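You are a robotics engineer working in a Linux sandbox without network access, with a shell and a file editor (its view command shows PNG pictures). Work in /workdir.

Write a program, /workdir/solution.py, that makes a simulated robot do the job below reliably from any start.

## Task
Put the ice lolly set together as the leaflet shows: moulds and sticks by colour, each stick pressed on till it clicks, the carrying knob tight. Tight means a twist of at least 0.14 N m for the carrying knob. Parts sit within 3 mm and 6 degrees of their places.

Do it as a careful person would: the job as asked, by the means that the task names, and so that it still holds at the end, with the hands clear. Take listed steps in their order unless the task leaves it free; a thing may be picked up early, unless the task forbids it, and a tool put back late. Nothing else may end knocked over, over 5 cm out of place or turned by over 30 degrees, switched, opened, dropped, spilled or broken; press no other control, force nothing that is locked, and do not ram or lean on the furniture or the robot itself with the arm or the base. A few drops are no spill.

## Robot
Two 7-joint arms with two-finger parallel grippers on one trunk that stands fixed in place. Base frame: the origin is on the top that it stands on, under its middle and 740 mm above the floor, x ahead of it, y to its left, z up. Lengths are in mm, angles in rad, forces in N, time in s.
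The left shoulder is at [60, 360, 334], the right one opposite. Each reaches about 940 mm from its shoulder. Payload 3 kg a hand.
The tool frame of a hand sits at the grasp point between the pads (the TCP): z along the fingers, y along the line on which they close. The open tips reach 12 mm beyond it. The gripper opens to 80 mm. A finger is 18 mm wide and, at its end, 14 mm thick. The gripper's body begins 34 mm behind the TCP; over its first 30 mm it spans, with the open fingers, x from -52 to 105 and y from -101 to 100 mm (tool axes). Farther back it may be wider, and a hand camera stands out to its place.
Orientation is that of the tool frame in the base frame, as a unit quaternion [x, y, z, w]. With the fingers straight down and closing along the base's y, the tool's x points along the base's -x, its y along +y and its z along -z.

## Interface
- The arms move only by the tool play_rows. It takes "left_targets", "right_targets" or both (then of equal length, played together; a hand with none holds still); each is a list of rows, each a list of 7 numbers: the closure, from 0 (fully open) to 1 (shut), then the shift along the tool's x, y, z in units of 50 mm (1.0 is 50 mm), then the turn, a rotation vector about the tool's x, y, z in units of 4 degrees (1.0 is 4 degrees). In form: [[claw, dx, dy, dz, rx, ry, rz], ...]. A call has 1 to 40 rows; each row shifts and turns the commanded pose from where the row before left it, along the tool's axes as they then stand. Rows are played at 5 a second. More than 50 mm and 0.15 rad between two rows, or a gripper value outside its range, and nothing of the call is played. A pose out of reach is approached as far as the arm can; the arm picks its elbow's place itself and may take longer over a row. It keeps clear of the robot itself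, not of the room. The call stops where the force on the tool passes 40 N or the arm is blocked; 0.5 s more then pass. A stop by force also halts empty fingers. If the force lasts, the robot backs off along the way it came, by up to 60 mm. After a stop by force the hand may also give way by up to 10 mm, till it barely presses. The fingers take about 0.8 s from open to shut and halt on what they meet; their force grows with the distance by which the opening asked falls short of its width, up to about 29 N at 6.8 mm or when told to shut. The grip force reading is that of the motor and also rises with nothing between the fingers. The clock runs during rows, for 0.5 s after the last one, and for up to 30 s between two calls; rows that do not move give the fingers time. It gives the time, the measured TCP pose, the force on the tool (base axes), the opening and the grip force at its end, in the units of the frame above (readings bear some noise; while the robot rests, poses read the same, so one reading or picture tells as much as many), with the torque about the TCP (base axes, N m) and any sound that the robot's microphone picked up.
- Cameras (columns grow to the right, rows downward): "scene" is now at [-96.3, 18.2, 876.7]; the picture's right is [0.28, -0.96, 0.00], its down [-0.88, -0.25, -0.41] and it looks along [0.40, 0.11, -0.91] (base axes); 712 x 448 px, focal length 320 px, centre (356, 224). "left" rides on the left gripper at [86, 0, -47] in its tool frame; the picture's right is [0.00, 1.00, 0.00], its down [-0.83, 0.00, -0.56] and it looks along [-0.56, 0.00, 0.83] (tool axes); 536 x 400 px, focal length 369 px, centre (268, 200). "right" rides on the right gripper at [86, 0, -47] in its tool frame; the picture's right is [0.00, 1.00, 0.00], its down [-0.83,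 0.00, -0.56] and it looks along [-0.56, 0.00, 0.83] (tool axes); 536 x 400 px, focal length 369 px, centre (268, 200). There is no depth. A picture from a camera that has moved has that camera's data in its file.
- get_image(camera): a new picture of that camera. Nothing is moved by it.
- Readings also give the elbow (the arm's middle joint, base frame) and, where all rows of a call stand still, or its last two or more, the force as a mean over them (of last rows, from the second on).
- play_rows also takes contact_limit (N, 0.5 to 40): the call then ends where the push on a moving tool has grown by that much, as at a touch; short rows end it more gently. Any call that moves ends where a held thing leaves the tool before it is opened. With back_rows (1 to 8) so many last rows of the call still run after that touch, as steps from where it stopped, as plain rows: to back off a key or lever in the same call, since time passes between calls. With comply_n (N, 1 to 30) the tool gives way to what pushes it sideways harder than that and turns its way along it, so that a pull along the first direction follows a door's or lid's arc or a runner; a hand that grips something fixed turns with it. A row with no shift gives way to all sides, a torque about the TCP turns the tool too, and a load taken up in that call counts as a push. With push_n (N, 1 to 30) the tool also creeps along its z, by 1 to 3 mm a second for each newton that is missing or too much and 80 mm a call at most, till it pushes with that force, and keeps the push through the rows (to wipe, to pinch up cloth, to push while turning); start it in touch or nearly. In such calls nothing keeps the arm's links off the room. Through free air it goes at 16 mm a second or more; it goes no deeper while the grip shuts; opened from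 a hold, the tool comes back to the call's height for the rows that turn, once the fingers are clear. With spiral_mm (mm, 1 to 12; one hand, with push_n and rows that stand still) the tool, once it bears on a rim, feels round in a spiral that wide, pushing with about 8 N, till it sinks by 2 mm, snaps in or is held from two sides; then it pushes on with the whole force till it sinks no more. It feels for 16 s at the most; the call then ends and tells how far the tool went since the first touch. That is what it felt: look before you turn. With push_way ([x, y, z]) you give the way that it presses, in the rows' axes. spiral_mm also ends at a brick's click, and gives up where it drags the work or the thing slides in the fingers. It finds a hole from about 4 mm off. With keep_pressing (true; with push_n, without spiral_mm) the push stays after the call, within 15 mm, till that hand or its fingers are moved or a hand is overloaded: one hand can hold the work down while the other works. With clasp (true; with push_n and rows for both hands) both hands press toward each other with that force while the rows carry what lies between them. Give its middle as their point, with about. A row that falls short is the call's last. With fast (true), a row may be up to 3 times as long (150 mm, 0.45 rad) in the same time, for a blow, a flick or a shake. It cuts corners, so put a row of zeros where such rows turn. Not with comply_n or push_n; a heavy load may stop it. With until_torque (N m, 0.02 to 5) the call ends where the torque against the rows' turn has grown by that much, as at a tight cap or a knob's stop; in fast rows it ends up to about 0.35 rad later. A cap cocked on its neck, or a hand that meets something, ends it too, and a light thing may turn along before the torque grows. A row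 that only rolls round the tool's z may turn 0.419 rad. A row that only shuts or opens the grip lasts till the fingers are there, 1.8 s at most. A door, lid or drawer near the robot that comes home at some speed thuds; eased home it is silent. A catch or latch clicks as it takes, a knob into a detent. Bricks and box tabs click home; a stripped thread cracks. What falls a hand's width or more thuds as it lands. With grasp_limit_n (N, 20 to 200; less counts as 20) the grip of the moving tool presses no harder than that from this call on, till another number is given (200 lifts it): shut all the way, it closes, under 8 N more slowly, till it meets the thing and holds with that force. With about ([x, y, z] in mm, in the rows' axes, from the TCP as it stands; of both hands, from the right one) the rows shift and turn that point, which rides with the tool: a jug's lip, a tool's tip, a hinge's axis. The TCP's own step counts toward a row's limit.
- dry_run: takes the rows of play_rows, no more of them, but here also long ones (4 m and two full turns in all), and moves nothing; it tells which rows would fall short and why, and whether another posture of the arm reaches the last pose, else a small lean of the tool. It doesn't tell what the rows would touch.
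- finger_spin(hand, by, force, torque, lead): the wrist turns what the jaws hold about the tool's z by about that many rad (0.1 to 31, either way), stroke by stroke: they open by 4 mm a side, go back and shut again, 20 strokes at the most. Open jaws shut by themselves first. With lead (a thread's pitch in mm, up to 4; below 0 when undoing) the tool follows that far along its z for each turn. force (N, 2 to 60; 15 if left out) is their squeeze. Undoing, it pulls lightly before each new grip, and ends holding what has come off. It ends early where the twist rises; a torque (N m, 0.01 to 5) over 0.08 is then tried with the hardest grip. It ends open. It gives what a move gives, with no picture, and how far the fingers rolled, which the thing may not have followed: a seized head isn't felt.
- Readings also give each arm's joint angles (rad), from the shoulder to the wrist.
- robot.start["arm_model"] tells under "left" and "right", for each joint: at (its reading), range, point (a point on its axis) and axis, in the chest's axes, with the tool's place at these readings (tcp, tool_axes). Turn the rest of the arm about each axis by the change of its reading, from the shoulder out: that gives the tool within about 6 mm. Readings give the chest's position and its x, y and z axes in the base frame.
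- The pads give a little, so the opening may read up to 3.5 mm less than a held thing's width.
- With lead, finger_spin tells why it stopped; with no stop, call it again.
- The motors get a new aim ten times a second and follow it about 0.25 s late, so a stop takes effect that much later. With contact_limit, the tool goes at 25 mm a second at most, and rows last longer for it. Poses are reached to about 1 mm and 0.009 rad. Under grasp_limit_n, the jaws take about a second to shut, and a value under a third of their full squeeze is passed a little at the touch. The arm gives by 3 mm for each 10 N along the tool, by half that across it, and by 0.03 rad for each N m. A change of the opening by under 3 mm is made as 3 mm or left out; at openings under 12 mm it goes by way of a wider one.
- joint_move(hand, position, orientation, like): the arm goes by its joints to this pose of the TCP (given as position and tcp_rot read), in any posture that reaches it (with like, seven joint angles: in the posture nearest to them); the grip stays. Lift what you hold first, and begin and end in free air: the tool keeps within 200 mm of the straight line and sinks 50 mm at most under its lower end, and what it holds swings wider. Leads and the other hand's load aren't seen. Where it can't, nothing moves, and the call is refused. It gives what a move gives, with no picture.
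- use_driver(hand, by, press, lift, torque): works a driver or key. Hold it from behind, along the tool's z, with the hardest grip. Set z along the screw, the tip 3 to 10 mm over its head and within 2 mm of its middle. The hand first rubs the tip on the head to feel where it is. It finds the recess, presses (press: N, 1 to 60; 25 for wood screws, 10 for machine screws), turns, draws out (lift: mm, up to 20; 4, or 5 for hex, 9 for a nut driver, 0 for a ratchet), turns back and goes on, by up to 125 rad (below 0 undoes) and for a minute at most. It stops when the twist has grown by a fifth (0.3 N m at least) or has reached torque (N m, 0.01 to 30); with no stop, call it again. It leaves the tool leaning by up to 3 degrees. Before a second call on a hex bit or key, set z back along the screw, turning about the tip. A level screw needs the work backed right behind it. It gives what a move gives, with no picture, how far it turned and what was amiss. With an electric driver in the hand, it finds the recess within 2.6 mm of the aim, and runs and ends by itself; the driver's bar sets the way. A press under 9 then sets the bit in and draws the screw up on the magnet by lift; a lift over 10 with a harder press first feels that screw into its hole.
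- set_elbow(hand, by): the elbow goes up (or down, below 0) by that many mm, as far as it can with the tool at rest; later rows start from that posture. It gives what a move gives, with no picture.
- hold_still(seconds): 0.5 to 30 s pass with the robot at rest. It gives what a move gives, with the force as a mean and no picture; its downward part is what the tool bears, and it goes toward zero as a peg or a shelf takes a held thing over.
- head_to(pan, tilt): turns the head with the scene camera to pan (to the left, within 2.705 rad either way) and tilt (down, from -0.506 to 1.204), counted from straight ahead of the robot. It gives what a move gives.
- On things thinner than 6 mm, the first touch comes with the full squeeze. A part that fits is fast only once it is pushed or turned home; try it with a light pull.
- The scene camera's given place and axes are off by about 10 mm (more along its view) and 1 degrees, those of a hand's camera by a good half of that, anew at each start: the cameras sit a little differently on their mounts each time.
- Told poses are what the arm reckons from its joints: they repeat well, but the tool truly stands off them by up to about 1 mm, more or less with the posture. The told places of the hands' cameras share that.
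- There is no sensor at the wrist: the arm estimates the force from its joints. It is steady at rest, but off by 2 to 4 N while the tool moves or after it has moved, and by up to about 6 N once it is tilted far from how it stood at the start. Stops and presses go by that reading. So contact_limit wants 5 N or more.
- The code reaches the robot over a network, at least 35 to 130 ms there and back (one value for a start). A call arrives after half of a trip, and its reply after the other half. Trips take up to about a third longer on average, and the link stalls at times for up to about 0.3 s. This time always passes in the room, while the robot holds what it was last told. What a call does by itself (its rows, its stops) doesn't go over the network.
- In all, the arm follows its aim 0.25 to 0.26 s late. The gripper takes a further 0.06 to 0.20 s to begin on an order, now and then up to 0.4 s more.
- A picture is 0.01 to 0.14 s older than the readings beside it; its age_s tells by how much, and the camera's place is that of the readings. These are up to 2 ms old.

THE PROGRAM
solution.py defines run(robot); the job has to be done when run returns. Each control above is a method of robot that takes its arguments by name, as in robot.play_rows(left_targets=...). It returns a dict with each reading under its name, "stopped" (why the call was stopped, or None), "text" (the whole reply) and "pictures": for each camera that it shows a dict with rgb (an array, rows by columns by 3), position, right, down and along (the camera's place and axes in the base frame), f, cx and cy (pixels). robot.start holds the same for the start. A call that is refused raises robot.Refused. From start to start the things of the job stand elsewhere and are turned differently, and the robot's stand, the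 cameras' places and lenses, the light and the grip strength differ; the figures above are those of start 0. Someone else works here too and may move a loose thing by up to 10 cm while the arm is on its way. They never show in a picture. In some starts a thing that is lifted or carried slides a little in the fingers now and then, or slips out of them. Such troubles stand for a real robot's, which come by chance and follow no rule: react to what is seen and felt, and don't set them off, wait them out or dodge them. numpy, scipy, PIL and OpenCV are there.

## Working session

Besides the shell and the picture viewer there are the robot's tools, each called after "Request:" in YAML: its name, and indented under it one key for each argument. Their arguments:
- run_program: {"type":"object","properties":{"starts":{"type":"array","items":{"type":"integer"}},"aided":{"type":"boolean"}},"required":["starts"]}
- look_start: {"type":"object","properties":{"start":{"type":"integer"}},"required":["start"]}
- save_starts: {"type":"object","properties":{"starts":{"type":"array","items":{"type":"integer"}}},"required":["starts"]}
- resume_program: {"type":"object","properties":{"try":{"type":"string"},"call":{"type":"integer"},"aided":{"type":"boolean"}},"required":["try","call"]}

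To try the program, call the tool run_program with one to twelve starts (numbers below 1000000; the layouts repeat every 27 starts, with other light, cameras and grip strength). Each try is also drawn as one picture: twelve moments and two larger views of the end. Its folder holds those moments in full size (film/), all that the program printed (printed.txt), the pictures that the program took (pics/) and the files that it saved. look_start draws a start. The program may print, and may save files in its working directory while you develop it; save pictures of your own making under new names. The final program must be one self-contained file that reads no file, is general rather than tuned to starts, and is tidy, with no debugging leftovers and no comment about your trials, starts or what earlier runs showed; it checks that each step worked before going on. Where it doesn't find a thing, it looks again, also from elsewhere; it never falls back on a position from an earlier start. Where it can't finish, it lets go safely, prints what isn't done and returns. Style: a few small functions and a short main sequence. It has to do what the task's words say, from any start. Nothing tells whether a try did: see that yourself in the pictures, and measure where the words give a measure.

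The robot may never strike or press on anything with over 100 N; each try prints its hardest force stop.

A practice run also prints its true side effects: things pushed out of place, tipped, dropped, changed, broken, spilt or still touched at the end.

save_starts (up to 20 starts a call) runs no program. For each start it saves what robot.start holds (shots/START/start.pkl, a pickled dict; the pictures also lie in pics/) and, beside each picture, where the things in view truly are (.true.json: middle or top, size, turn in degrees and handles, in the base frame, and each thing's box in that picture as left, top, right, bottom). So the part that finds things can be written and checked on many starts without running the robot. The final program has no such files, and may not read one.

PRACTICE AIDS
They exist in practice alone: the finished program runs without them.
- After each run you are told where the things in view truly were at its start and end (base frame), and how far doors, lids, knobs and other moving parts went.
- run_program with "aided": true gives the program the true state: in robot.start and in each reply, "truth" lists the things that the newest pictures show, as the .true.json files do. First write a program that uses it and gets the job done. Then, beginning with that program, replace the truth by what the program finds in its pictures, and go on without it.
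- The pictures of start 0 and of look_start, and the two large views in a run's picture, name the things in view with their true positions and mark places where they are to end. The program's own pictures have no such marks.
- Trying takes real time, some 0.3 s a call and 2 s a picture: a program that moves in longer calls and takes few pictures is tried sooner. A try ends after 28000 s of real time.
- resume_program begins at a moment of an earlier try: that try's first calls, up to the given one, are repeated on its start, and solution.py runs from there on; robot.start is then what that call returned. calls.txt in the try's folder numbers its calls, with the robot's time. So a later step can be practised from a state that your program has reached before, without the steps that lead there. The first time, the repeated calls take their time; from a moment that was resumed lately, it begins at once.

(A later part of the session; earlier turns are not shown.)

```bash
cd /workdir && cat src/1_geometry.py
```

```text
"""Assemble the ice lolly set: six moulds, six sticks and the carrying knob, in the leaflet's order.

Lengths are in mm and, unless a name says otherwise, in the robot's base frame.
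"""
from collections import Counter
from dataclasses import dataclass, field, replace
from functools import cache
from itertools import product

import cv2
import numpy as np
from scipy.ndimage import gaussian_filter
from scipy.spatial.distance import cdist
from scipy.spatial.transform import Rotation

# ---------------------------------------------------------------- geometry

EX, EY, UP = np.eye(3)
DOWN = np.diag([-1.0, 1.0, -1.0])


def norm(v):
    return np.sqrt(np.einsum("...i,...i", v, v))


def unit(v):
    return v / np.maximum(norm(v), 1e-9)[..., None]


def turn(axis, degrees):
    return Rotation.from_rotvec(np.radians(degrees) * np.asarray(axis, float)).as_matrix()


def angle(a, b):
    return np.degrees(np.arccos(np.clip(unit(a) @ unit(b), -1, 1)))


def frame(axis, toward=EX):
    """Axes (as columns) with z along `axis` and x as near to `toward` as may be."""
    y = np.cross(axis, toward)
    y = unit(y if norm(y) > 1e-6 else np.cross(axis, toward + [0.3, 0.5, 0.7]))
    return np.stack([np.cross(y, axis), y, axis], 1)


def outside(*excess):
    """Signed distance to a box, given by how much a point exceeds it along each axis."""
    return np.sqrt((np.maximum(excess, 0) ** 2).sum(0)) + np.minimum(np.max(excess, 0), 0)


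# Outlines of the round things as (height, radius), from their lower end up.
PROFILES = {
    "mould": [(0, 10.7), (1.2, 12), (25.5, 12), (29.5, 15), (48, 15), (52, 18), (73.4, 18), (73.5, 19),
              (75, 19)],
    "stick": [(-0.3, 1.8), (1, 3), (35.4, 3), (35.5, 13), (41.4, 14.8), (41.5, 21.9), (46.7, 22.6),
              (46.8, 8.2), (53, 7), (65, 7.8), (73, 7.3), (75.7, 5.3)],
    "knob": [(0.2, 8.4), (0.8, 8.9), (17, 8.9), (25, 7), (56.5, 7), (64.8, 18.4), (80, 18.5), (82, 16.2)],
    "socket": [(13.5, 18.6), (17, 16.5), (35, 16.6)],
    "plate": [(0, 86.6), (10, 86.4), (12, 85)],
    "post": [(12.8, 15.5), (19, 10.8), (50.4, 10.8), (50.5, 3.9), (64, 3.9)],
    "pin": [(0, 3.5), (30, 3.5)],
}
PROFILES = {kind: np.array(rows, float) for kind, rows in PROFILES.items()}
# Rings (height, radius) that show on their upper faces.
RINGS = {"mould": [(75, 16)], "socket": [(34, 12.3)], "stick": [(46.7, 20.5)]}
# The same things as stacks of cylinders (from, to, radius), for keeping clear of them.
DRUMS = {
    "mould": [(0, 28, 12), (28, 50, 15), (50, 75, 18.6)],
    "stick": [(0, 36, 3), (36, 42, 14.5), (41.5, 46.5, 22.5), (46, 76, 7.7)],
    "knob": [(0, 62, 8.6), (61, 82, 19)],
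    "socket": [(12, 35, 17)],
    "plate": [(0, 12, 87)],
    "post": [(12, 50, 11), (50, 64, 4)],
    "pin": [(0, 30, 3.5)],
}
BLOCKS = {"mould holder": (210, 210, 16), "stick holder": (150, 210, 44), "leaflet": (193, 411, 265),
          "counter": (500, 1000, 450)}
SOCKET_ORDER = ("yellow", "green", "blue", "purple", "white", "red")
SOCKET_CIRCLE = 62
SEAT_HEIGHT = {"mould": 12.3, "stick": 45.3, "knob": 50}


def cylindric(height, radius, bearing):
    return np.stack(np.broadcast_arrays(radius * np.cos(bearing), radius * np.sin(bearing), height), -1)


def flanks(profile):
    """Height, radius and slope at places all along a profile's sides."""
    rows = []
    for low, high in zip(profile, profile[1:]):
        count = int((high - low)[0] / 2.4)
        rows += [(*(low + (high - low) * (i + 0.5) / count), (high - low)[1] / (high - low)[0])
                 for i in range(count)]
    return np.array(rows).T


def rims(kind):
    """A profile's outer corners as (height, radius, normals of the two faces, whether it is sharp)."""
    profile = np.vstack([PROFILES[kind][0] * [1, 0], PROFILES[kind], PROFILES[kind][-1] * [1, 0]])
    normals = unit(np.diff(profile, axis=0)) @ [[0, 1], [-1, 0]]
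    found = [(*ring, np.array([[1.0, 0], [1, 0]]), True) for ring in RINGS.get(kind, ())]
    for corner, before, after in zip(profile[1:], normals, normals[1:]):
        if before[1] * after[0] - before[0] * after[1] > 0.2:
            found.append((*corner, np.array([before, after]), before @ after < 0.5))
    return found


FLANKS = {kind: flanks(profile) for kind, profile in PROFILES.items()}
RIMS = {kind: rims(kind) for kind in PROFILES}


@dataclass(eq=False)
class Round:
    """A round thing: `foot` is the middle of its lower end, `axis` points to its upper end."""
    kind: str
    colour: str
    foot: np.ndarray
    axis: np.ndarray = field(default_factory=UP.copy)

    @property
    def key(self):
        return self.kind, self.colour

    @property
    def name(self):
        return "carrying knob" if self.kind == "knob" else f"{self.colour} {self.kind}"

    @property
    def middle(self):
        return self.at((PROFILES[self.kind][0, 0] + PROFILES[self.kind][-1, 0]) / 2)

    @property
    def span(self):
        return 87 if self.kind == "plate" else 23 + 40 * norm(self.axis[:2])

    @property
    def top(self):
        return self.middle[2] + 48

    def pieces(self):
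        return [self]

    def at(self, height):
        return self.foot + height * self.axis

    def moved(self, rotation, shift):
        return replace(self, foot=rotation @ self.foot + shift, axis=rotation @ self.axis)

    def polar(self, points):
        offset = points - self.foot
        height = offset @ self.axis
        return height, np.sqrt(np.maximum(norm(offset) ** 2 - height ** 2, 0))

    def contains(self, points):
        height, radius = self.polar(points)
        return radius < np.interp(height, *PROFILES[self.kind].T, left=0, right=0) - 0.2

    def outline(self, eye):
        """Points on the edges that it may show to an eye, with the edges' directions."""
        axes = frame(self.axis, eye - self.foot)
        away, _, above = (eye - self.foot) @ axes
        height, radius, slope = FLANKS[self.kind]
        cosine = (radius + slope * (above - height)) / max(away, 1e-6)
        grazed = np.tile(abs(cosine) < 0.98, 2)
        bearing = np.arccos(np.clip(cosine, -1, 1))
        bearing, (height, radius, slope) = np.append(bearing, -bearing), np.tile(FLANKS[self.kind], 2)
        points = [cylindric(height, radius, bearing)[grazed]]
        ways = [cylindric(np.ones_like(slope), slope, bearing)[grazed]]
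        for height, radius, normals, sharp in RIMS[self.kind]:
            bearing = np.linspace(0, 2 * np.pi, int(np.clip(radius * 2.4, 8, 60)), endpoint=False)
            facing = np.stack([np.full_like(bearing, above - height), away * np.cos(bearing) - radius], 1)
            faces_seen = (facing @ normals.T > 0).sum(1)
            bearing = bearing[(faces_seen == 1) | (faces_seen == 2) & sharp]
            points.append(cylindric(height, radius, bearing))
            ways.append(cylindric(0, 1, bearing + np.pi / 2))
        return self.foot + np.vstack(points) @ axes.T, np.vstack(ways) @ axes.T

    def patches(self):
        """(colour, points, weight): where its colour is to be seen, and where not."""
        profile = PROFILES[self.kind]
        heights = np.linspace(profile[0, 0] + 3, profile[-1, 0] - 3, 54)
        if self.kind == "stick":
            heights[::3] = 44
        if self.kind == "mould" and self.axis[2] > 0.8 and self.foot[2] < 30:
            heights[:] = 74  # seen from above, its glossy side mirrors the table
        radii, bearings = np.interp(heights, *profile.T), np.arange(54) * 2.4
        inner = cylindric(heights, np.maximum(radii - 3, 0), bearings)
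        outer = cylindric(heights.mean() + 1.2 * (heights - heights.mean()), radii + 8, bearings)
        return [(self.colour, self.foot + points @ frame(self.axis).T, weight)
                for points, weight in ((inner, 1), (outer, -0.6))]

    def distance(self, points):
        height, radius = self.polar(points)
        return np.min([outside(np.maximum(low - height, height - high), radius - size)
                       for low, high, size in DRUMS[self.kind]], 0)


class Standing:
    """Something that stands flat on the table, with its `foot` there and turned by `yaw` degrees."""

    @property
    def middle(self):
        return self.foot

    def moved(self, rotation, shift):
        return replace(self, foot=rotation @ self.foot + shift,
                       yaw=self.yaw + np.degrees(np.arctan2(rotation[1, 0], rotation[0, 0])))


@dataclass(eq=False)
class Block(Standing):
    """A holder, the counter with all that is on it, or the leaflet, which is a wedge that leans back."""
    kind: str
    foot: np.ndarray
    yaw: float = 0.0

    @property
    def span(self):
        return np.hypot(*BLOCKS[self.kind][:2]) / 2

    @property
    def top(self):
        return BLOCKS[self.kind][2]

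    def pieces(self):
        return [self]

    def face(self, across):
        """Points of the upper face, given from -1 to 1 along its two sides."""
        length, width, height = BLOCKS[self.kind]
        u, v = np.asarray(across, float).T
        z = height * (u + 1) / 2 if self.kind == "leaflet" else np.full_like(u, height)
        return self.foot + np.stack([u * length / 2, v * width / 2, z], 1) @ turn(UP, self.yaw).T

    def outline(self, eye):
        steps = np.linspace(-0.95, 0.95, 24)
        across = np.array([pair for end, step in product((-1, 1), steps) for pair in ((end, step), (step, end))])
        points = self.face(across)
        return points, unit(self.face(across + (abs(across) < 1) * 0.01) - points)

    def patches(self):
        steps = np.linspace(-1, 1, 14)
        border = np.array([pair for end, step in product((-1, 1), steps) for pair in ((end, step), (step, end))])
        margin = 24 / np.array(BLOCKS[self.kind][:2])
        inner, outer = self.face(border * (1 - margin)), self.face(border * (1 + margin))
        colour = "white" if self.kind == "leaflet" else "wood"
        return [(colour, inner[inner[:, 2] < 90], 1), (colour, outer[outer[:, 2] < 90], -1)]

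    def contains(self, points):
        return self.distance(points) < (-4 if self.kind == "leaflet" else -0.2)

    def distance(self, points):
        size = np.array(BLOCKS[self.kind], float)
        local = (points - self.foot) @ turn(UP, self.yaw) - UP * size[2] / 2
        box = outside(*np.moveaxis(abs(local) - size / 2, -1, 0))
        if self.kind != "leaflet":
            return box
        return np.maximum(box, local @ unit(np.array([-size[2], 0, size[0]])) - 3)


@dataclass(eq=False)
class Stand(Standing):
    """The stand with the (kind, colour) of all that is on it."""
    foot: np.ndarray
    yaw: float = 0.0
    fitted: tuple = ()

    def socket(self, colour):
        if colour not in SOCKET_ORDER:
            return self.foot
        bearing = np.radians(self.yaw + 60 * SOCKET_ORDER.index(colour))
        return self.foot + SOCKET_CIRCLE * np.array([np.cos(bearing), np.sin(bearing), 0])

    def seat(self, kind, colour):
        return Round(kind, colour, self.socket(colour) + UP * SEAT_HEIGHT[kind])

    def patches(self):
        bearings = np.arange(8) * np.pi / 4
        return [(colour, self.socket(colour) + cylindric(87 if ("mould", colour) in self.fitted else 32, 15, bearings),
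                 0.2) for colour in SOCKET_ORDER if colour != "white"]

    def pieces(self):
        return ([Round("plate", "white", self.foot), Round("post", "grey", self.foot)]
                + [Round("socket", colour, self.socket(colour)) for colour in SOCKET_ORDER]
                + [self.seat(*part) for part in self.fitted])


# ---------------------------------------------------------------- the arm's shape and joints

LOW = np.array([-2.862, -1.728, -2.862, 0.105, -2.862, -0.576, -3.648])
HIGH = np.array([2.862, 1.728, 2.862, 3.037, 2.862, 3.124, 2.077])
MIRROR = {"left": np.array([-1, 1, -1, 1, -1, 1, -1]), "right": np.ones(7)}
SHOULDER = {"left": np.array([60.0, 360, 334]), "right": np.array([60.0, -360, 334])}
UPPER_ARM, FOREARM, HAND = np.array([[82.5, 0, 316], [-82.5, 0, 384], [-88, 0, 207]])
CAMERA = np.array([86.0, 0, -47])


def joint(axis, radians):
    """Rotation matrices about a base axis (0, 1 or 2) for an array of angles."""
    i, j = (axis + 1) % 3, (axis + 2) % 3
    matrix = np.zeros(np.shape(radians) + (3, 3))
    matrix[..., axis, axis] = 1
    matrix[..., i, i] = matrix[..., j, j] = np.cos(radians)
    matrix[..., j, i] = np.sin(radians)
    matrix[..., i, j] = -np.sin(radians)
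    return matrix


def forward(side, posture):
    """Tool position, tool axes and balls (x, y, z, radius) that cover the arm's links."""
    q = np.asarray(posture) * MIRROR[side]
    base = joint(2, q[..., 0])
    upper = base @ joint(1, q[..., 1]) @ joint(2, q[..., 2])
    lower = upper @ joint(1, q[..., 3])
    twisted = lower @ joint(2, q[..., 4])
    hand = twisted @ joint(1, q[..., 5])
    elbow = SHOULDER[side] + upper @ UPPER_ARM
    wrist = elbow + lower @ FOREARM
    links = [(SHOULDER[side], base, [(0, -65, 0, 65), (0, 65, 0, 65)]),
             (SHOULDER[side], upper, [(0, 0, 120, 65), (0, 0, 220, 62)]),
             (elbow, lower, [(0, -50, 0, 62), (0, 50, 0, 62), (-82, 0, 100, 62), (-82, 0, 170, 58)]),
             (wrist, twisted, [(0, 45, -150, 48), (0, 80, -75, 40), (0, 65, 0, 58), (0, -10, 0, 55)]),
             (wrist, hand, [(-88, 0, -35, 50), (-88, 0, 25, 50)])]
    balls = []
    for origin, axes, local in links:
        for *centre, radius in local:
            place = origin + axes @ np.array(centre, float)
            balls.append(np.concatenate([place, np.full(place.shape[:-1] + (1,), radius)], -1))
    return wrist + hand @ HAND, hand @ joint(2, q[..., 6]), np.stack(balls, -2)


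def postures(side, position, axes, count=90):
    """All postures that put the tool at this pose, for `count` settings of the last joint."""
    roll = np.linspace(LOW[6], HIGH[6], count) * MIRROR[side][6]
    hand = axes @ joint(2, -roll)
    span = position - hand @ HAND - SHOULDER[side]
    a, b = norm(UPPER_ARM), norm(FOREARM)
    with np.errstate(invalid="ignore"):
        bend = (np.arccos(((span ** 2).sum(1) - a * a - b * b) / (2 * a * b))
                + np.arcsin(UPPER_ARM[0] / a) - np.arcsin(FOREARM[0] / b))
        in_forearm = UPPER_ARM @ joint(1, bend) + FOREARM
        in_hand = np.einsum("nji,nj->ni", hand, span)
        spread = np.arccos(in_forearm[:, 2] / np.hypot(in_hand[:, 0], in_hand[:, 2]))
    found = []
    for way in (1, -1):
        nod = (np.arctan2(-in_hand[:, 0], in_hand[:, 2]) + way * spread + 1) % (2 * np.pi) - 1
        seen = np.einsum("nij,nj->ni", joint(1, nod), in_hand) * np.sign(in_forearm[:, :1])
        twist = -np.arctan2(seen[:, 1], seen[:, 0])
        upper = hand @ joint(1, -nod) @ joint(2, -twist) @ joint(1, -bend)
        for lean in (1, -1):
            found.append(np.stack([np.arctan2(lean * upper[:, 1, 2], lean * upper[:, 0, 2]),
                                   lean * np.arccos(np.clip(upper[:, 2, 2], -1, 1)),
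                                   np.arctan2(lean * upper[:, 2, 1], -lean * upper[:, 2, 0]),
                                   bend, twist, nod, roll], 1))
    found = np.vstack(found) * MIRROR[side]
    return found[((found >= LOW) & (found <= HIGH)).all(1)]


def strain(posture):
    """How awkward a posture is: near the joints' ends, or far from elbow up and wrist straight."""
    room = np.minimum(posture - LOW, HIGH - posture)
    return ((np.maximum(0.4 - room, 0) ** 2).sum(-1) * 25 + 0.5 * posture[..., 2] ** 2
            + 0.15 * posture[..., 4] ** 2 + 0.1 * posture[..., 0] ** 2
            + 3 * np.maximum(0.9 - posture[..., 3], 0))


def finger_balls(gap):
    """Balls (x, y, z, radius) in the tool frame that cover the fingers at this opening."""
    finger = [(x, y, z, 3) for x, y, z in product((-6.5, 0, 6.5), (3, 7.5, 12), (9, 4, -1, -6))]
    finger += [(x, y + slant, z, 4) for x, y, (z, slant)
               in product((-6.5, 0, 6.5), (5, 12), ((-12, 2), (-18, 5), (-24, 8), (-31, 10)))]
    return np.array([(x, way * (gap / 2 + y), z, r) for way in (1, -1) for x, y, z, r in finger])


@cache
def hand_balls(gap):
    """The same for the whole hand, with its camera."""
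    balls = [(x, y, -44, 10) for x, y in product((-11, 0, 11), np.linspace(-92, 92, 21))]
    balls += [(x, y, z, 16) for x, y, z in product((-15, 15), np.linspace(-87, 87, 10), (-68, -97))]
    balls += [(-41, y, z, 14) for y, z in product((-8, 8), (-58, -75))]
    balls += [(91, 0, -57, 26), (62, 0, -73, 12), (45, 0, -84, 12), (0, 0, -140, 47),
              (0, 68, -135, 26), (0, -68, -135, 26)]
    return np.vstack([finger_balls(gap), balls])


def part_balls(part):
    """Balls that cover a round part."""
    rim = frame(part.axis)[:, :2] @ [np.cos(np.arange(10) * np.pi / 5), np.sin(np.arange(10) * np.pi / 5)]
    balls = []
    for low, high, radius in DRUMS[part.kind]:
        size = min(radius, (high - low) / 2, 8)
        for height in np.linspace(low + size, high - size, 1 + int((high - low) / size / 1.5)):
            spokes = rim.T * (radius - size) if radius > size + 1 else np.zeros((1, 3))
            balls += [(*(part.at(height) + spoke), size) for spoke in spokes]
    return np.array(balls)


def carried(balls, position, axes):
    """Balls given in a tool frame, in the base frame (for one pose or an array of poses)."""
    centres = np.asarray(position)[..., None, :] + balls[:, :3] @ np.swapaxes(axes, -1, -2)
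    return np.concatenate([centres, np.broadcast_to(balls[:, 3:], centres.shape[:-1] + (1,))], -1)


def clearance(balls, things):
    """The least distance from the balls to the table and these things, told up to 40."""
    centres, radii = balls[..., :3].reshape(-1, 3), balls[..., 3].ravel()
    gaps = np.minimum(centres[:, 2] - radii, 40)
    lowest = centres[:, 2] - radii - 40
    for thing in things:
        near = np.flatnonzero(lowest < thing.top)
        near = near[norm(centres[near, :2] - thing.middle[:2]) < thing.span + radii[near] + 40]
        if len(near):
            gaps[near] = np.minimum(gaps[near], thing.distance(centres[near]) - radii[near])
    return gaps.reshape(balls.shape[:-1]).min(-1)


def separation(balls, others):
    """The least distance between two sets of balls."""
    apart = (cdist(balls[..., :3].reshape(-1, 3), others[:, :3]) - others[:, 3]).min(1)
    return (apart.reshape(balls.shape[:-1]) - balls[..., 3]).min(-1)


# Balls that cover the mast with its foot, and the two arm bases.
TRUNK = np.array([(0, 0, 25, 58), (25, 0, 80, 56)] + [(0, 0, z, 34) for z in range(130, 900, 35)]
                 + [(60, y, z, 100) for y in (-360, 360) for z in (0, 55, 110)]
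                 + [(60, y, z, 70) for y in (-360, 360) for z in (190, 240, 290, 334)], float)
```

```bash
cd /workdir && cat src/2_vision.py
```

```text
# ---------------------------------------------------------------- seeing

# Each colour as a line, from pale to deep, in (log red/green, log green/blue) beside the table's colour.
HUES = {"table": ((0.01, 0.0), (0.02, 0.03)), "wood": ((0.04, 0.18), (0.13, 0.3)),
        "neutral": ((-0.1, -0.12), (-0.2, -0.3)), "yellow": ((-0.03, 0.45), (0.2, 2)),
        "red": ((0.35, 0.05), (1.6, -0.1)), "purple": ((0.05, -0.42), (0.6, -1.1)),
        "blue": ((-0.3, -0.42), (-1, -0.8)), "green": ((-0.25, 0.25), (-1.2, 0.8))}


def hue_tables():
    """For each colour, how likely a pixel is of it, over a grid of hues from -2 to 2."""
    grid = np.stack(np.meshgrid(*[np.linspace(-2, 2, 201)] * 2), -1)
    odds = {}
    for colour, (pale, deep) in HUES.items():
        way = np.subtract(deep, pale)
        share = np.clip((grid - pale) @ way / (way @ way), 0, 1)
        odds[colour] = np.exp(-norm(grid - pale - share[..., None] * way) / 0.04)
    return {colour: (odd / sum(odds.values())).astype(np.float32) for colour, odd in odds.items()}


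HUE_TABLES = hue_tables()


@dataclass
class Camera:
    """How a hand's camera truly sits (shift in mm, turn in degrees, in its own axes), and its colour cast."""
    error: np.ndarray = field(default_factory=lambda: np.zeros(6))
    cast: np.ndarray = None
    calibrated: bool = False


def sample(image, pixels):
    pixels = np.asarray(pixels, np.float32)
    return cv2.remap(image, pixels[..., 0], pixels[..., 1], cv2.INTER_LINEAR, borderMode=cv2.BORDER_REPLICATE)


def contrast(one, other):
    """How much two tones differ; hue counts for more than brightness, which shadows change too."""
    mean, change = (one + other) / 2, other - one
    lighter = (change * unit(mean + 10)).sum(-1) ** 2
    return np.sqrt(6 * np.maximum((change ** 2).sum(-1) - lighter, 0) + lighter / 2) / (norm(mean) + 60)


class View:
    """A picture with the place that it was taken from; `fingers` are balls that may cover some of it."""

    def __init__(self, picture, camera, fingers):
        self.camera, self.fingers = camera, fingers
        self.focus, self.centre = picture["f"], np.array([picture["cx"], picture["cy"]]) - 0.5
        self.told_eye = np.array(picture["position"], float)
        self.told_axes = Rotation.from_matrix([picture[way] for way in ("right", "down", "along")]).as_matrix()
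        self.tone = cv2.GaussianBlur(picture["rgb"].astype(np.float32), (0, 0), 0.7)
        shade = np.log(self.tone + 10)
        hue = shade[..., :2] - shade[..., 1:]
        if camera.cast is None:
            camera.cast = np.median(hue, (0, 1))
        self.hue, self.light = hue - camera.cast, shade[..., 1] - np.median(shade[..., 1])
        self.settle()

    def settle(self):
        """Take the camera's error as it is now known into account."""
        self.eye = self.told_eye + self.camera.error[:3] @ self.told_axes
        self.axes = turn(self.camera.error[3:], 1).T @ self.told_axes
        self.clear = np.zeros(self.tone.shape[:2], np.uint8)
        self.clear[3:-3, 3:-3] = 1
        depths = (self.fingers[:, :3] - self.eye) @ self.axes[2]
        for ball, depth in zip(self.fingers[depths > 20], depths[depths > 20]):
            spot = self.pixels(ball[:3]).round().astype(int).tolist()
            cv2.circle(self.clear, spot, int(self.focus * (ball[3] + 1.5) / depth), 0, -1)

    def pixels(self, points):
        local = (points - self.eye) @ self.axes.T
        return self.centre + self.focus * local[..., :2] / np.maximum(local[..., 2:], 1)

    def clear_of(self, block):
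        """The pixels that show neither the fingers nor this block."""
        points = block.face(list(product(np.linspace(-1.03, 1.03, 9), repeat=2)))
        points = np.vstack([points, points * [1, 1, 0]])
        pixels = self.pixels(points[(points - self.eye) @ self.axes[2] > 30]).astype(np.int32)
        mask = self.clear.copy()
        return cv2.fillConvexPoly(mask, cv2.convexHull(pixels), 0) if len(pixels) > 2 else mask

    def merit(self, point):
        """How much of a thing at this point the picture tells."""
        near = self.pixels(point + 25 * np.vstack([np.eye(3), -np.eye(3)]))
        return sample(self.clear, near[None]).mean() / norm(point - self.eye)

    def coloured(self, colour, shaded=0.0):
        """How likely each pixel is of this colour; in the shade, white and grey take on the table's hue."""
        table = HUE_TABLES.get(colour, HUE_TABLES["neutral"] + np.float32(shaded) * HUE_TABLES["table"])
        odds = sample(table, (self.hue + 2) * 50)
        if colour == "white":
            odds *= np.interp(self.light, (-0.3, 0.2), (0.7, 1))
        if colour == "grey":
            odds *= np.interp(self.light, (0, 0.35), (1, 0.2))
        return odds

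    def shows(self, points, things):
        """Which of the points are in the picture and not behind one of these things."""
        shown = sample(self.clear, self.pixels(points)[None])[0] > 0
        ways = unit(self.eye - points)
        rays = points[:, None] + ways[:, None] * (1.2 + np.linspace(0, 11, 50) ** 2 * 1.3)[:, None]
        reach = norm(points - points.mean(0)).max()
        for thing in things:
            if isinstance(thing, Round):
                aside = norm(np.cross(thing.middle - points.mean(0), unit(self.eye - points.mean(0))))
                if aside > reach + (90 if thing.kind == "plate" else 50):
                    continue
            shown[shown] = ~thing.contains(rays[shown]).any(1)
        return shown

    def edges_across(self, pixels, normals, reach):
        """Where edges lie on short lines through the pixels: offsets, and how clear the edge is at each."""
        steps = np.arange(-reach - 1, reach + 1.01, 0.5)
        along = normals @ [[0, 1], [-1, 0]]
        lines = pixels[:, None] + steps[:, None] * normals[:, None]
        tones = sum(sample(self.tone, lines + side * along[:, None]) for side in (-1.5, 0, 1.5)) / 3
        slope, step = contrast(tones[:, :-2], tones[:, 2:]), contrast(tones[:, :-4], tones[:, 4:])
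        before, here, after = slope[:, :-2], slope[:, 1:-1], slope[:, 2:]
        between = np.clip((before - after) / np.minimum(before - 2 * here + after, -1e-6), -1, 1)
        return steps[2:-2] + between / 4, ((here >= before) & (here > after)) * step ** 2 / (step ** 2 + 0.008)


def edge_terms(thing, view, around, reach):
    """For each visible point of the thing's outline: how it shifts in the picture when the thing or
    the camera shifts and turns, and the edges that lie near it."""
    points, ways = map(np.vstack, zip(*(piece.outline(view.eye) for piece in thing.pieces())))
    shown = view.shows(points, thing.pieces() + around)
    if shown.sum() < 2:
        return None
    points, ways = points[shown], ways[shown]
    pixels = view.pixels(points)
    normals = unit(view.pixels(points + 0.1 * ways) - pixels) @ [[0, 1], [-1, 0]]
    shift = np.stack([((view.pixels(points + 0.1 * way) - pixels) * normals).sum(1) * 10 for way in np.eye(3)], 1)
    slopes = np.hstack([shift, np.radians(np.cross(points - thing.middle, shift)), -shift @ view.axes.T,
                        -np.radians(np.cross(points - view.eye, shift)) @ view.axes.T])
    return slopes, *view.edges_across(pixels, normals, reach)


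def rough_step(slopes, clarity, reach):
    """The best of many random changes of the unknowns, drawn ever closer round the best so far."""
    random = np.random.default_rng(0)
    best = np.zeros((1, slopes.shape[1]))
    thin = slice(None, None, 1 + len(slopes) // 250)
    for count, scatter, blur in ((5000, 1, 5), (2500, 0.35, 3.5), (1500, 0.15, 2.2)):
        fits = cv2.GaussianBlur(clarity[thin].astype(np.float32), (0, 0), blur, sigmaY=0.01)
        trials = best[np.arange(count) % len(best)] + scatter * random.normal(size=(count, best.shape[1]))
        columns = np.clip((trials @ slopes[thin].T + reach) * 2 - 0.5, 0, fits.shape[1] - 1).astype(int)
        best = trials[np.argsort(-fits[np.arange(len(fits)), columns].sum(1))[:25]]
    return best[0]


def fine_step(slopes, offsets, clarity, step, so_far):
    """The change of the unknowns, near `step`, that lays the outline on the edges."""
    for width in np.geomspace(1.8, 0.8, 8):
        weights = clarity * np.exp(-0.5 * ((offsets - (slopes @ step)[:, None]) / width) ** 2)
        weights /= (weights.sum(1, keepdims=True) + 0.15) * width ** 2 * 3
        step = np.linalg.solve((slopes.T * weights.sum(1)) @ slopes + np.eye(len(step)),
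                               slopes.T @ (weights * offsets).sum(1) - so_far)
    return step


def refine(thing, views, spread, around=(), axes=np.eye(3), camera_spread=np.zeros(6), reaches=(12, 5, 3)):
    """Lay a thing's outline on the edges in the views.

    `spread` tells how far it may be off (mm along and degrees about `axes`); with `camera_spread` the
    views' camera is corrected as well. Returns the thing and the share of its outline that lies on edges.
    """
    scale = np.diag(np.append(spread, camera_spread).astype(float))
    scale[:3, :3], scale[3:6, 3:6] = axes @ scale[:3, :3], axes @ scale[3:6, 3:6]
    total = np.zeros(12)
    for reach in reaches:
        terms = [term for term in (edge_terms(thing, view, list(around), reach) for view in views) if term]
        if not terms:
            return thing, 0.0
        slopes, offsets, clarity = map(np.vstack, zip(*terms))
        boldness = min(1.5 * reach / reaches[0], 1)
        step = boldness * rough_step(boldness * slopes @ scale, clarity, reach) if reach > 6 else np.zeros(12)
        step = fine_step(slopes @ scale, offsets, clarity, step, total)
        total += step
        change = scale @ step
        spin = turn(change[3:6], 1)
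        thing = thing.moved(spin, thing.middle + change[:3] - spin @ thing.middle)
        if np.any(camera_spread):
            views[0].camera.error = views[0].camera.error + change[6:]
            for view in views:
                view.settle()
    misses = offsets - (slopes @ change)[:, None]
    return thing, (clarity * np.exp(-0.5 * misses ** 2)).max(1).sum() / (len(misses) + 8)


class Volume:
    """The colours that some views agree on, on a grid over the table."""
    CORNER, EXTENT = np.array([-40.0, -680, 0]), np.array([760, 1400, 104])

    def __init__(self, views, step, leaflet=None):
        """With the leaflet given, it is left out, and so are wide colourless areas such as the floor."""
        self.views, self.step, self.leaflet, self.known = views, step, leaflet, {}
        ticks = [np.arange(low, low + size + 1, step, dtype=np.float32) for low, size in zip(self.CORNER, self.EXTENT)]
        self.points = np.stack(np.meshgrid(*ticks, indexing="ij"), -1)
        self.shape = self.points.shape[:3]
        self.pixels = [view.pixels(self.points.reshape(self.shape[0], -1, 3)).astype(np.float32) for view in views]
        self.masks = [view.clear_of(leaflet) if leaflet else view.clear for view in views]
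        self.count = sum(map(sample, self.masks, self.pixels))

    def of(self, colour):
        if colour not in self.known:
            total = 0
            for view, mask, pixels in zip(self.views, self.masks, self.pixels):
                odds = view.coloured(colour) * mask
                if self.leaflet and colour not in HUES:
                    size = int(100 * view.focus / view.eye[2])
                    odds *= np.interp(cv2.blur(odds, (size, size)), (0.25, 0.55), (1, 0.35))
                total += sample(cv2.GaussianBlur(odds, (0, 0), self.step / 4), pixels)
            self.known[colour] = (total / (self.count + np.float32(0.5))).reshape(self.shape)
        return self.known[colour]

    def spots(self, colour, taken):
        """The grid cells (as flat indices) with the most marked patches of a colour, away from taken places."""
        size = 8 / self.step
        dense = gaussian_filter(self.of(colour)[..., :int(90 / self.step)], size).max(2)
        marked = dense - 0.7 * gaussian_filter(dense, 4 * size)
        marked[taken(self.points[:, :, 3])] = -1
        return np.argsort(-marked.ravel())[:1200]

    def search(self, candidates, cells=None, count=4):
        """Slide the candidates, given about the origin, over the table; returns the best fits that differ."""
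        if cells is None:
            cells = np.flatnonzero((abs(self.points[:, :, 0, 1]) < 540) & (self.points[:, :, 0, 0] > 90))
        strides = np.array([self.shape[1] * self.shape[2], self.shape[2], 1])
        scores = np.zeros((len(candidates), len(cells)), np.float32)
        for score, candidate in zip(scores, candidates):
            for colour, points, weight in candidate.patches():
                offsets = np.round(points / self.step).astype(int)
                offsets[:, 2] = offsets[:, 2].clip(0, self.shape[2] - 1)
                places = cells * self.shape[2] + (offsets @ strides)[:, None]
                score += weight * self.of(colour).take(places, mode="clip").mean(0)
        shifts = self.points[:, :, 0].reshape(-1, 3)[cells]
        ways = np.array([getattr(candidate, "axis", UP) for candidate in candidates])
        found = []
        for _ in range(count):
            best, cell = np.unravel_index(scores.argmax(), scores.shape)
            found.append((scores[best, cell], candidates[best].moved(np.eye(3), shifts[cell])))
            scores[np.ix_(ways @ ways[best] > 0.8, norm(shifts - shifts[cell]) < 25)] = -1
        return found


def resting(kind, colour, tilts):
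    """A part over the origin, at these tilts and all bearings, at the heights that it may rest at."""
    profile = PROFILES[kind]
    candidates = []
    for tilt in tilts:
        lowest = (profile @ [np.cos(np.radians(tilt)), -np.sin(np.radians(tilt))]).min()
        for bearing in np.linspace(0, 360, max(1, round(18 * np.sin(np.radians(tilt)))), endpoint=False):
            axis = turn(UP, bearing) @ turn(EY, tilt) @ UP
            for floor in (0, 4, 8, 16) if tilt < 20 else (0, 8, 16, 44):
                candidates.append(Round(kind, colour, UP * (floor - lowest) - axis * [38, 38, 0], axis))
    return candidates


def colour_share(part, views, around):
    """How much of what is to be seen of a part has its colour."""
    points = part.patches()[0][1]
    odds = [sample(view.coloured(part.colour, 0.6), view.pixels(points)[None])[0][view.shows(points, around)]
            for view in views]
    return np.concatenate(odds).sum() / (sum(map(len, odds)) + 10)


def rests(part, around):
    """Whether a part could rest there: on something, and not sunk into it but for its lower end."""
    balls = part_balls(part)
    upper = balls[part.polar(balls[:, :3])[0] > 38]
    return clearance(balls, around).min() < 6 and clearance(upper, around).min() > -7


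def match(guess, views, around, spread=(3, 3, 3, 7, 7, 7), reaches=(12, 7, 3), axes=np.eye(3)):
    """A part near the guess as the views show it, with a score from 0 to 1 for how well it matches them."""
    views = sorted(views, key=lambda view: -view.merit(guess.middle))[:5]
    part, edges = refine(guess, views, spread, around, axes, reaches=reaches)
    return edges * np.sqrt(colour_share(part, views, around)), part


def find_part(kind, colour, volume, around):
    """The best match for a part anywhere on the table."""
    rivals = [thing for thing in around if thing.kind in ("socket", "post", *SEAT_HEIGHT) and thing.colour == colour]

    def taken(points):
        near = [norm((points - thing.middle)[..., :2]) < 20 for thing in rivals]
        near.append(volume.leaflet.distance(points) < 0)
        return np.any(near + [norm(points[..., :2] - ball[:2]) < ball[3] for ball in TRUNK], 0)

    cells = volume.spots(colour, taken)
    best = 0.0, None
    for tilts in ((0,), (12, 30, 65, 82, 100, 119, 180)):
        for _, guess in volume.search(resting(kind, colour, tilts), cells, 8):
            score, part = match(guess, volume.views, around)
            if score > best[0] and rests(part, around):
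                best = score, part
            if best[0] > 0.52:
                return best
    return best


def find_parts(wanted, views, around):
    """Those of the wanted (kind, colour) that the views show; where two claim one spot, the better has it."""
    volume, found = Volume(views, 4, next(thing for thing in around if thing.kind == "leaflet")), []
    claims = {key: find_part(*key, volume, around) for key in wanted}
    while claims:
        key = max(claims, key=lambda key: claims[key][0])
        score, part = claims.pop(key)
        if score < 0.3:
            break
        found.append(part)
        for other, (score, rival) in claims.items():
            if score < 0.4 or norm(rival.middle - part.middle) < 30:
                if score == 0 or norm(rival.middle - part.middle) < 90:
                    claims[other] = find_part(*other, volume, around + found)
    return found
```

```bash
cd /workdir && cat src/3_motion.py
```

```text
# ---------------------------------------------------------------- moving an arm

PARKED = np.array([0.3, -0.7, 0, 1.6, 0, 1.7, 0])
READY = np.array([0.35, -0.35, 0, 2.1, 0, 1.39, 0])
OPEN, SHUT = 80.0, 0.0
HOVER = 90


class Setback(Exception):
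    """A step did not work out; looking again and starting it anew may help."""


class NoWay(Setback):
    """An arm cannot get to a goal."""


@dataclass(eq=False)
class Goal:
    """A tool pose, the posture to take it in, and what that costs."""
    cost: float
    position: np.ndarray
    axes: np.ndarray
    posture: np.ndarray


class Arm:
    """One arm: its commanded pose, what it holds, and the moves that it can make."""

    def __init__(self, robot, side, table):
        self.robot, self.side, self.table = robot, side, table
        self.other = None
        self.held, self.tries = None, 0
        self.opening = OPEN
        self.camera = Camera()
        self.read(robot.start)
        self.position, self.axes = self.measured

    def read(self, reply):
        self.measured = (np.array(reply[self.side + "_position"], float),
                         Rotation.from_quat(reply[self.side + "_tcp_rot"]).as_matrix())
        self.posture = np.array(reply[self.side + "_joint angles"], float)
        self.force = np.array(reply[self.side + "_force"], float)
        self.gap = reply[self.side + "_finger_gap"]
        if self.held and any(sound in str(reply.get("heard")) for sound in ("snap", "click")):
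            self.table.done_up.add(self.held.key)
        if self.held and ("left the tool" in (reply["stopped"] or "") or self.gap < 1.5):
            lost, self.held = self.held, None
            self.position, self.axes = self.measured
            raise Setback(f"the {lost.name} slipped out of the fingers")
        return reply

    def play(self, rows, **options):
        """Play rows of (shift in mm, turn in degrees), given in the tool's axes."""
        claw = 1 - self.opening / OPEN
        rows = [[claw, *(np.array(row[:3]) / 50).tolist(), *(np.array(row[3:]) / 4).tolist()] for row in rows]
        reply = self.read(self.robot.play_rows(**{self.side + "_targets": rows}, **options))
        if reply["stopped"] or "push_n" in options or norm(self.position - self.measured[0]) > 5:
            self.position, self.axes = self.measured
        return reply

    def line(self, position, axes=None, step=25, **options):
        """Move the tool along a straight line; only a touch that is asked for may stop it."""
        axes = self.axes if axes is None else axes
        shift = position - self.position
        spin = np.degrees(Rotation.from_matrix(self.axes.T @ axes).as_rotvec())
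        count = int(np.clip(np.ceil(max(norm(shift) / step, norm(spin) / 6)), 1, 40))
        rows = [[*(shift @ self.axes @ turn(spin, i / count) / count), *(spin / count)] for i in range(count)]
        self.position, self.axes = position, axes
        stopped = self.play(rows, **options)["stopped"]
        if stopped and ("contact_limit" not in options or "blocked" in stopped):
            raise Setback(f"the {self.side} arm was stopped: {stopped}")

    def grip(self, opening):
        self.opening = opening
        self.play([np.zeros(6)])
        return self.gap

    def let_go(self, opening):
        """Open the fingers and draw back along them."""
        self.held = None
        self.grip(opening)
        self.line(self.position - HOVER * self.axes[:, 2])

    def tool_balls(self, gap=None):
        balls = hand_balls(self.gap if gap is None else gap)
        return np.vstack([balls, part_balls(self.held)]) if self.held else balls

    def body(self, posture=None):
        """Balls that cover the whole arm, with what it holds."""
        position, axes, links = forward(self.side, self.posture if posture is None else posture)
        return np.concatenate([links, carried(self.tool_balls(), position, axes)], -2)

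    def rivals(self, posture=None):
        """Balls that cover the rest of the robot, with the other arm as it stands or in this posture."""
        body = self.other.body(posture)
        return np.vstack([TRUNK, body[:14], body[14::3]])

    def best_posture(self, position, axes, things, rivals):
        """The easiest posture for a tool pose in which the links stay clear, as a Goal, or None."""
        found = postures(self.side, position, axes)
        costs = strain(found)
        order = np.argsort(costs)[:25]
        if not len(order):
            return None
        links = forward(self.side, found[order])[2]
        free = clearance(links, things) > 20
        free &= separation(links[:, 4:], rivals) > 20
        best = order[free.argmax()]
        return Goal(costs[best], position, axes, found[best]) if free.any() else None

    def follow(self, posture, position, axes):
        """The posture that a short straight move from `posture` would end in, or None."""
        found = postures(self.side, position, axes, 240)
        change = abs(found - posture) @ np.array([0.4, 1, 0.4, 1, 1, 1, 0.6])
        costs = strain(found) + 3 * change + np.where(change > 1.6, np.inf, 0)
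        return found[costs.argmin()] if np.isfinite(costs).any() else None

    def raised(self, posture):
        """Postures like this one with the tool higher up."""
        position, axes, _ = forward(self.side, posture)
        inward = unit((SHOULDER[self.side] - position) * [1, 1, 0])
        shifts = 90 * UP, 70 * EX + 40 * UP, 70 * inward + 90 * UP, 70 * EX + 170 * UP, 170 * UP - 80 * inward
        found = (self.follow(posture, position + shift, axes) for shift in shifts)
        return [posture for posture in found if posture is not None]

    def rooms(self, path, things, rivals):
        """For each posture, the arm's room from the things, from the rest of the robot and from its own shoulder."""
        balls = self.body(path)
        return np.array([clearance(balls[:, 4:], things), separation(balls[:, 4::2], rivals) - 10,
                         separation(balls[:, 14::2], balls[0, :2])])

    def leg_is_free(self, start, end, things, rivals):
        """Whether the joints can go straight from one posture to another."""
        path = np.linspace(start, end, 6 + int(abs(end - start).max() * 14))
        position = forward(self.side, path)[0]
        if (position[:, 2].min() < position[[0, -1], 2].min() - 40
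                or norm(position - np.linspace(position[0], position[-1], len(path))).max() > 180):
            return False
        rooms = self.rooms(path, things, rivals)
        return all(rooms.min(1) >= np.minimum(25, rooms[:, [0, -1]].min(1) - 2))

    def stops(self, goal):
        """Postures to go by on the way to a goal: likely ones first, then ever more random ones."""
        likely = self.raised(self.posture) + self.raised(goal) + [READY, PARKED]
        yield from likely
        random = np.random.default_rng(0)
        for scatter in np.linspace(0.15, 0.7, 400):
            one, other = random.choice(likely + [self.posture, goal], 2)
            stop = one + (other - one) * random.random() ** 3 + scatter * random.normal(size=7)
            yield np.clip(stop, LOW + 0.1, HIGH - 0.1)

    def routes(self, goal):
        """Free chains of postures that lead to the goal, grown from both ends."""
        things, rivals = self.table.things(), self.rivals()
        trees = [[self.posture]], [[goal]]

        def link(tree, stop):
            near = tree[:1] + sorted(tree[1:], key=lambda chain: abs(chain[-1] - stop).max())[:3]
            return next((chain + [stop] for chain in near if self.leg_is_free(chain[-1], stop, things, rivals)), None)

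        if link(trees[0], goal):
            yield [goal]
        for stop in self.stops(goal):
            if self.rooms(stop[None], things, rivals).min() > 25:
                links = [link(tree, stop) for tree in trees]
                for tree, chain in zip(trees, links):
                    tree += [chain] if chain else []
                if all(links):
                    yield links[0][1:] + links[1][-2::-1]

    def swing(self, position, axes, posture):
        """One leg of a route: straight if it is a mere short shift, else by the joints."""
        unturned = abs(axes - self.axes).max() < 0.05 and abs(posture - self.posture).max() < 0.8
        if unturned and norm(position - self.position) < 130:
            return self.line(position, axes)
        reply = self.robot.joint_move(hand=self.side, position=position.tolist(), like=posture.tolist(),
                                      orientation=Rotation.from_matrix(axes).as_quat().tolist())
        self.position, self.axes = position, axes
        if self.read(reply)["stopped"]:
            self.position, self.axes = self.measured
            raise Setback(f"the {self.side} arm was stopped: {reply['stopped']}")

    def travel(self, goal):
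        """Go through free air to a Goal."""
        for _ in range(3):
            before = self.posture
            for chain, _ in zip(self.routes(goal.posture), range(6)):
                try:
                    for posture in chain[:-1]:
                        self.swing(*forward(self.side, posture)[:2], posture)
                    return self.swing(goal.position, goal.axes, goal.posture)
                except self.robot.Refused:
                    if self.posture is not before:
                        break
            if self.posture is before:
                break
        raise NoWay(f"the {self.side} arm found no way")

    def park(self):
        if abs(self.posture - PARKED).max() > 0.3:
            self.travel(Goal(0, *forward(self.side, PARKED)[:2], PARKED))

    def look(self, past_load=True):
        """A new picture from this hand's camera, with the fingers and what they hold masked out."""
        cover = [carried(finger_balls(arm.gap), *arm.measured) for arm in (self, self.other)]
        cover += [part_balls(self.load())] if self.held and past_load else []
        return View(self.robot.get_image(camera=self.side)["pictures"][self.side], self.camera, np.vstack(cover))

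    def load(self):
        """What the hand holds, in the base frame."""
        return self.held.moved(self.measured[1], self.measured[0])

    def hold(self, part):
        self.held = part.moved(self.measured[1].T, -self.measured[0] @ self.measured[1])

    def viewpoints(self, target, distance, leans=(0, 15, 30, -15), yaws=range(0, 360, 30)):
        """Goals from which the camera sees the target from this far, the easiest first."""
        things, balls, rivals = self.table.things(), self.tool_balls(), self.rivals()
        standoff = CAMERA + distance * unit(np.array([-0.47, 0, 0.88]))
        goals = []
        for lean, yaw in product(leans, yaws):
            axes = turn(UP, yaw) @ DOWN @ turn(EY, lean)
            position = target - axes @ standoff
            hand = carried(balls, position, axes)
            if clearance(hand, things) > 25 and separation(hand, rivals) > 45:
                goal = self.best_posture(position, axes, things, rivals)
                if goal:
                    goals.append(replace(goal, cost=goal.cost + abs(lean - 10) / 40))
        return sorted(goals, key=lambda goal: goal.cost)
```

```bash
cd /workdir && cat src/4_table.py
```

```text
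# ---------------------------------------------------------------- finding things

STEPS = [(kind, colour) for kind in ("mould", "stick")
         for colour in ("blue", "green", "purple", "yellow", "white", "red")] + [("knob", "grey")]
# Spots (x, y) that the left hand's camera looks at from high up, with the hand's yaw and lean; mirrored for the right.
OVERVIEW = ((330, 280, 0, 30), (340, 260, -90, 5), (330, 40, -40, 30))
WIDER_OVERVIEW = ((220, 120, -30, 20), (380, 470, 20, 30), (430, 230, -45, 10), (200, 480, 60, 10))


class Table:
    """What is known of the things on the table."""

    def __init__(self):
        self.stand = self.leaflet = self.counter = None
        self.holders = []
        self.loose = {}
        self.done_up = set()
        self.misses = Counter()

    def things(self, but=None):
        fixed = [piece for thing in (self.stand, self.leaflet, self.counter) if thing for piece in thing.pieces()]
        return fixed + self.holders + [part for key, part in self.loose.items() if key != but]

    @property
    def fitted(self):
        return self.stand.fitted if self.stand else ()


def overview(arm, spots):
    arm.other.park()
    if not arm.held:
        arm.grip(OPEN)
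    sign, views = (1 if arm.side == "left" else -1), []
    for x, y, yaw, lean in spots:
        for goal in arm.viewpoints(np.array([x, sign * y, 0.0]), 480, (lean,), (sign * yaw,)):
            arm.travel(goal)
            views.append(arm.look())
    return views


def look_around(arm, target, distance, count):
    """Pictures of a spot from several sides."""
    arm.other.park()
    goals, views = arm.viewpoints(target, distance), []
    while goals and len(views) < count:
        def cost(goal):
            sight = target - goal.position - goal.axes @ CAMERA
            alike = sum(np.exp(-(angle(sight, target - view.eye) / 30) ** 2) for view in views)
            return goal.cost + 0.2 * abs(goal.posture - arm.posture).max() + 6 * alike
        goal = min(goals, key=cost)
        goals.remove(goal)
        try:
            arm.travel(goal)
        except NoWay:
            goals = goals[::2]
            continue
        views.append(arm.look())
    if not views:
        raise Setback(f"the {arm.side} hand found no place to look from")
    return views


def find_block(kind, volume, around):
    yaws = range(-30, 31, 5) if kind == "leaflet" else range(-90, 90, 6)
    fits = []
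    for colours, guess in volume.search([Block(kind, np.zeros(3), yaw) for yaw in yaws], count=5):
        block, edges = refine(guess, volume.views, (6, 6, 0, 0, 0, 3), around, reaches=(12, 4))
        fits.append((colours * edges, block))
    score, block = max(fits, key=lambda fit: fit[0])
    if score < 0.1:
        raise Setback(f"the {kind} is not to be seen")
    return block


def find_leaflet(table, volume):
    """The leaflet stands at the table's far edge, so all that is behind it is out of bounds."""
    table.leaflet = find_block("leaflet", volume, [])
    table.counter = table.counter or Block("counter", table.leaflet.foot + EX * (115 + BLOCKS["counter"][0] / 2))


def find_stand(volume, fitted):
    (score, stand), = volume.search([Stand(np.zeros(3), yaw, fitted) for yaw in range(0, 360, 8)], count=1)
    if score < 0.3:
        raise Setback("the stand is not to be seen")
    return stand


def calibrate(arm, table, views):
    """Find how the hand's camera truly sits, from pictures of the stand; returns all the pictures."""
    volume = Volume(views, 8)
    find_leaflet(table, volume)
    table.stand = find_stand(volume, table.fitted)
    views = views + look_around(arm, table.stand.foot + UP * 35, 210, 3)
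    table.stand, edges = refine(table.stand, views, (6, 6, 0, 0, 0, 4), [table.leaflet],
                                camera_spread=(5, 5, 5, 0.6, 0.6, 0.6), reaches=(36, 14, 7, 3, 3))
    if edges < 0.5:
        arm.camera = Camera()
        raise Setback(f"the {arm.side} camera does not show the stand clearly")
    arm.camera.calibrated = True
    return views


def with_pin(holder, moulds):
    """The mould holder and its pin for the knob, which is on the side away from the moulds."""
    pins = [Round("pin", "wood", holder.foot + turn(UP, holder.yaw + yaw) @ EX * 75) for yaw in range(0, 360, 90)]
    return [holder, max(pins, key=lambda pin: sum(norm(pin.foot - mould.foot) for mould in moulds))]


def take_stock(arms, table, views):
    """Find everything that is on the table in these pictures; returns the parts that are missing."""
    volume = Volume(views, 8)
    find_leaflet(table, volume)
    table.stand = refine(find_stand(volume, table.fitted), views, (5, 5, 0, 0, 0, 4), [table.leaflet],
                         reaches=(20, 7, 3))[0]
    holders = [find_block(kind, volume, table.stand.pieces()) for kind in ("mould holder", "stick holder")]
    known, table.holders, table.loose = table.holders, holders, {}
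    wanted = [key for key in STEPS if key not in table.fitted + tuple(arm.held.key for arm in arms if arm.held)]
    for key in wanted[:1]:
        score, part = match(table.stand.seat(*key), views, table.things(), (2, 2, 6, 5, 5, 0))
        if score > 0.45:
            table.loose[key] = part
    found = find_parts([key for key in wanted if key not in table.loose], views, table.things())
    table.loose.update((part.key, part) for part in found)
    moulds = [part for part in found if part.kind == "mould"]
    table.holders += known[2:] or with_pin(holders[0], moulds)[1:]
    return [key for key in wanted if key not in table.loose]


def survey(arms, table):
    """Look over the whole table with both hands, and from further places if a part is missing."""
    views = []
    for arm in arms:
        seen = overview(arm, OVERVIEW)
        views += seen if arm.camera.calibrated else calibrate(arm, table, seen)
    if take_stock(arms, table, views):
        take_stock(arms, table, views + [view for arm in arms[::-1] for view in overview(arm, WIDER_OVERVIEW)])


def see_again(table, key, views, spread):
    """Bring a loose part's place up to date; it has to be about where it was."""
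    around = table.things(but=key)
    score, part = match(table.loose[key], views, around, spread, (24, 9, 3))
    if angle(part.axis, UP) < 5:
        upright = replace(part, foot=part.middle - UP * norm(part.middle - part.foot), axis=UP)
        plumb_score, upright = match(upright, views, around, (*spread[:3], 0, 0, 0), (9, 3))
        score, part = (plumb_score, upright) if plumb_score > score - 0.04 else (score, part)
    if score < 0.36:
        raise Setback(f"the {part.name} is not where it was")
    table.loose[key] = part
    return part


def see_stand(table, views, around=()):
    """Bring the stand's place up to date; it has to be about where it was."""
    stand, edges = refine(table.stand, views, (3, 3, 0.5, 0, 0, 2), around, reaches=(24, 8, 3))
    if edges < 0.38:
        raise Setback("the stand is not where it was")
    table.stand = replace(stand, foot=stand.foot * [1, 1, 0])
    return stand


def see_held(arm, view):
    """Bring the held part's place in the hand up to date; it may have slid."""
    fits = [match(arm.load(), [view], arm.table.things(), spread, reaches, arm.measured[1])
            for spread, reaches in (((1, 0.4, 0.4, 0.7, 1.5, 0.7), (12, 7, 3)), ((4, 0.6, 5, 1, 8, 1), (40, 12, 3)))]
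    score, part = fits[int(fits[1][0] > fits[0][0] + 0.07)]
    if score < 0.2:
        raise Setback(f"the {part.name} is not as it should be in the hand")
    arm.hold(part)
    return part
```

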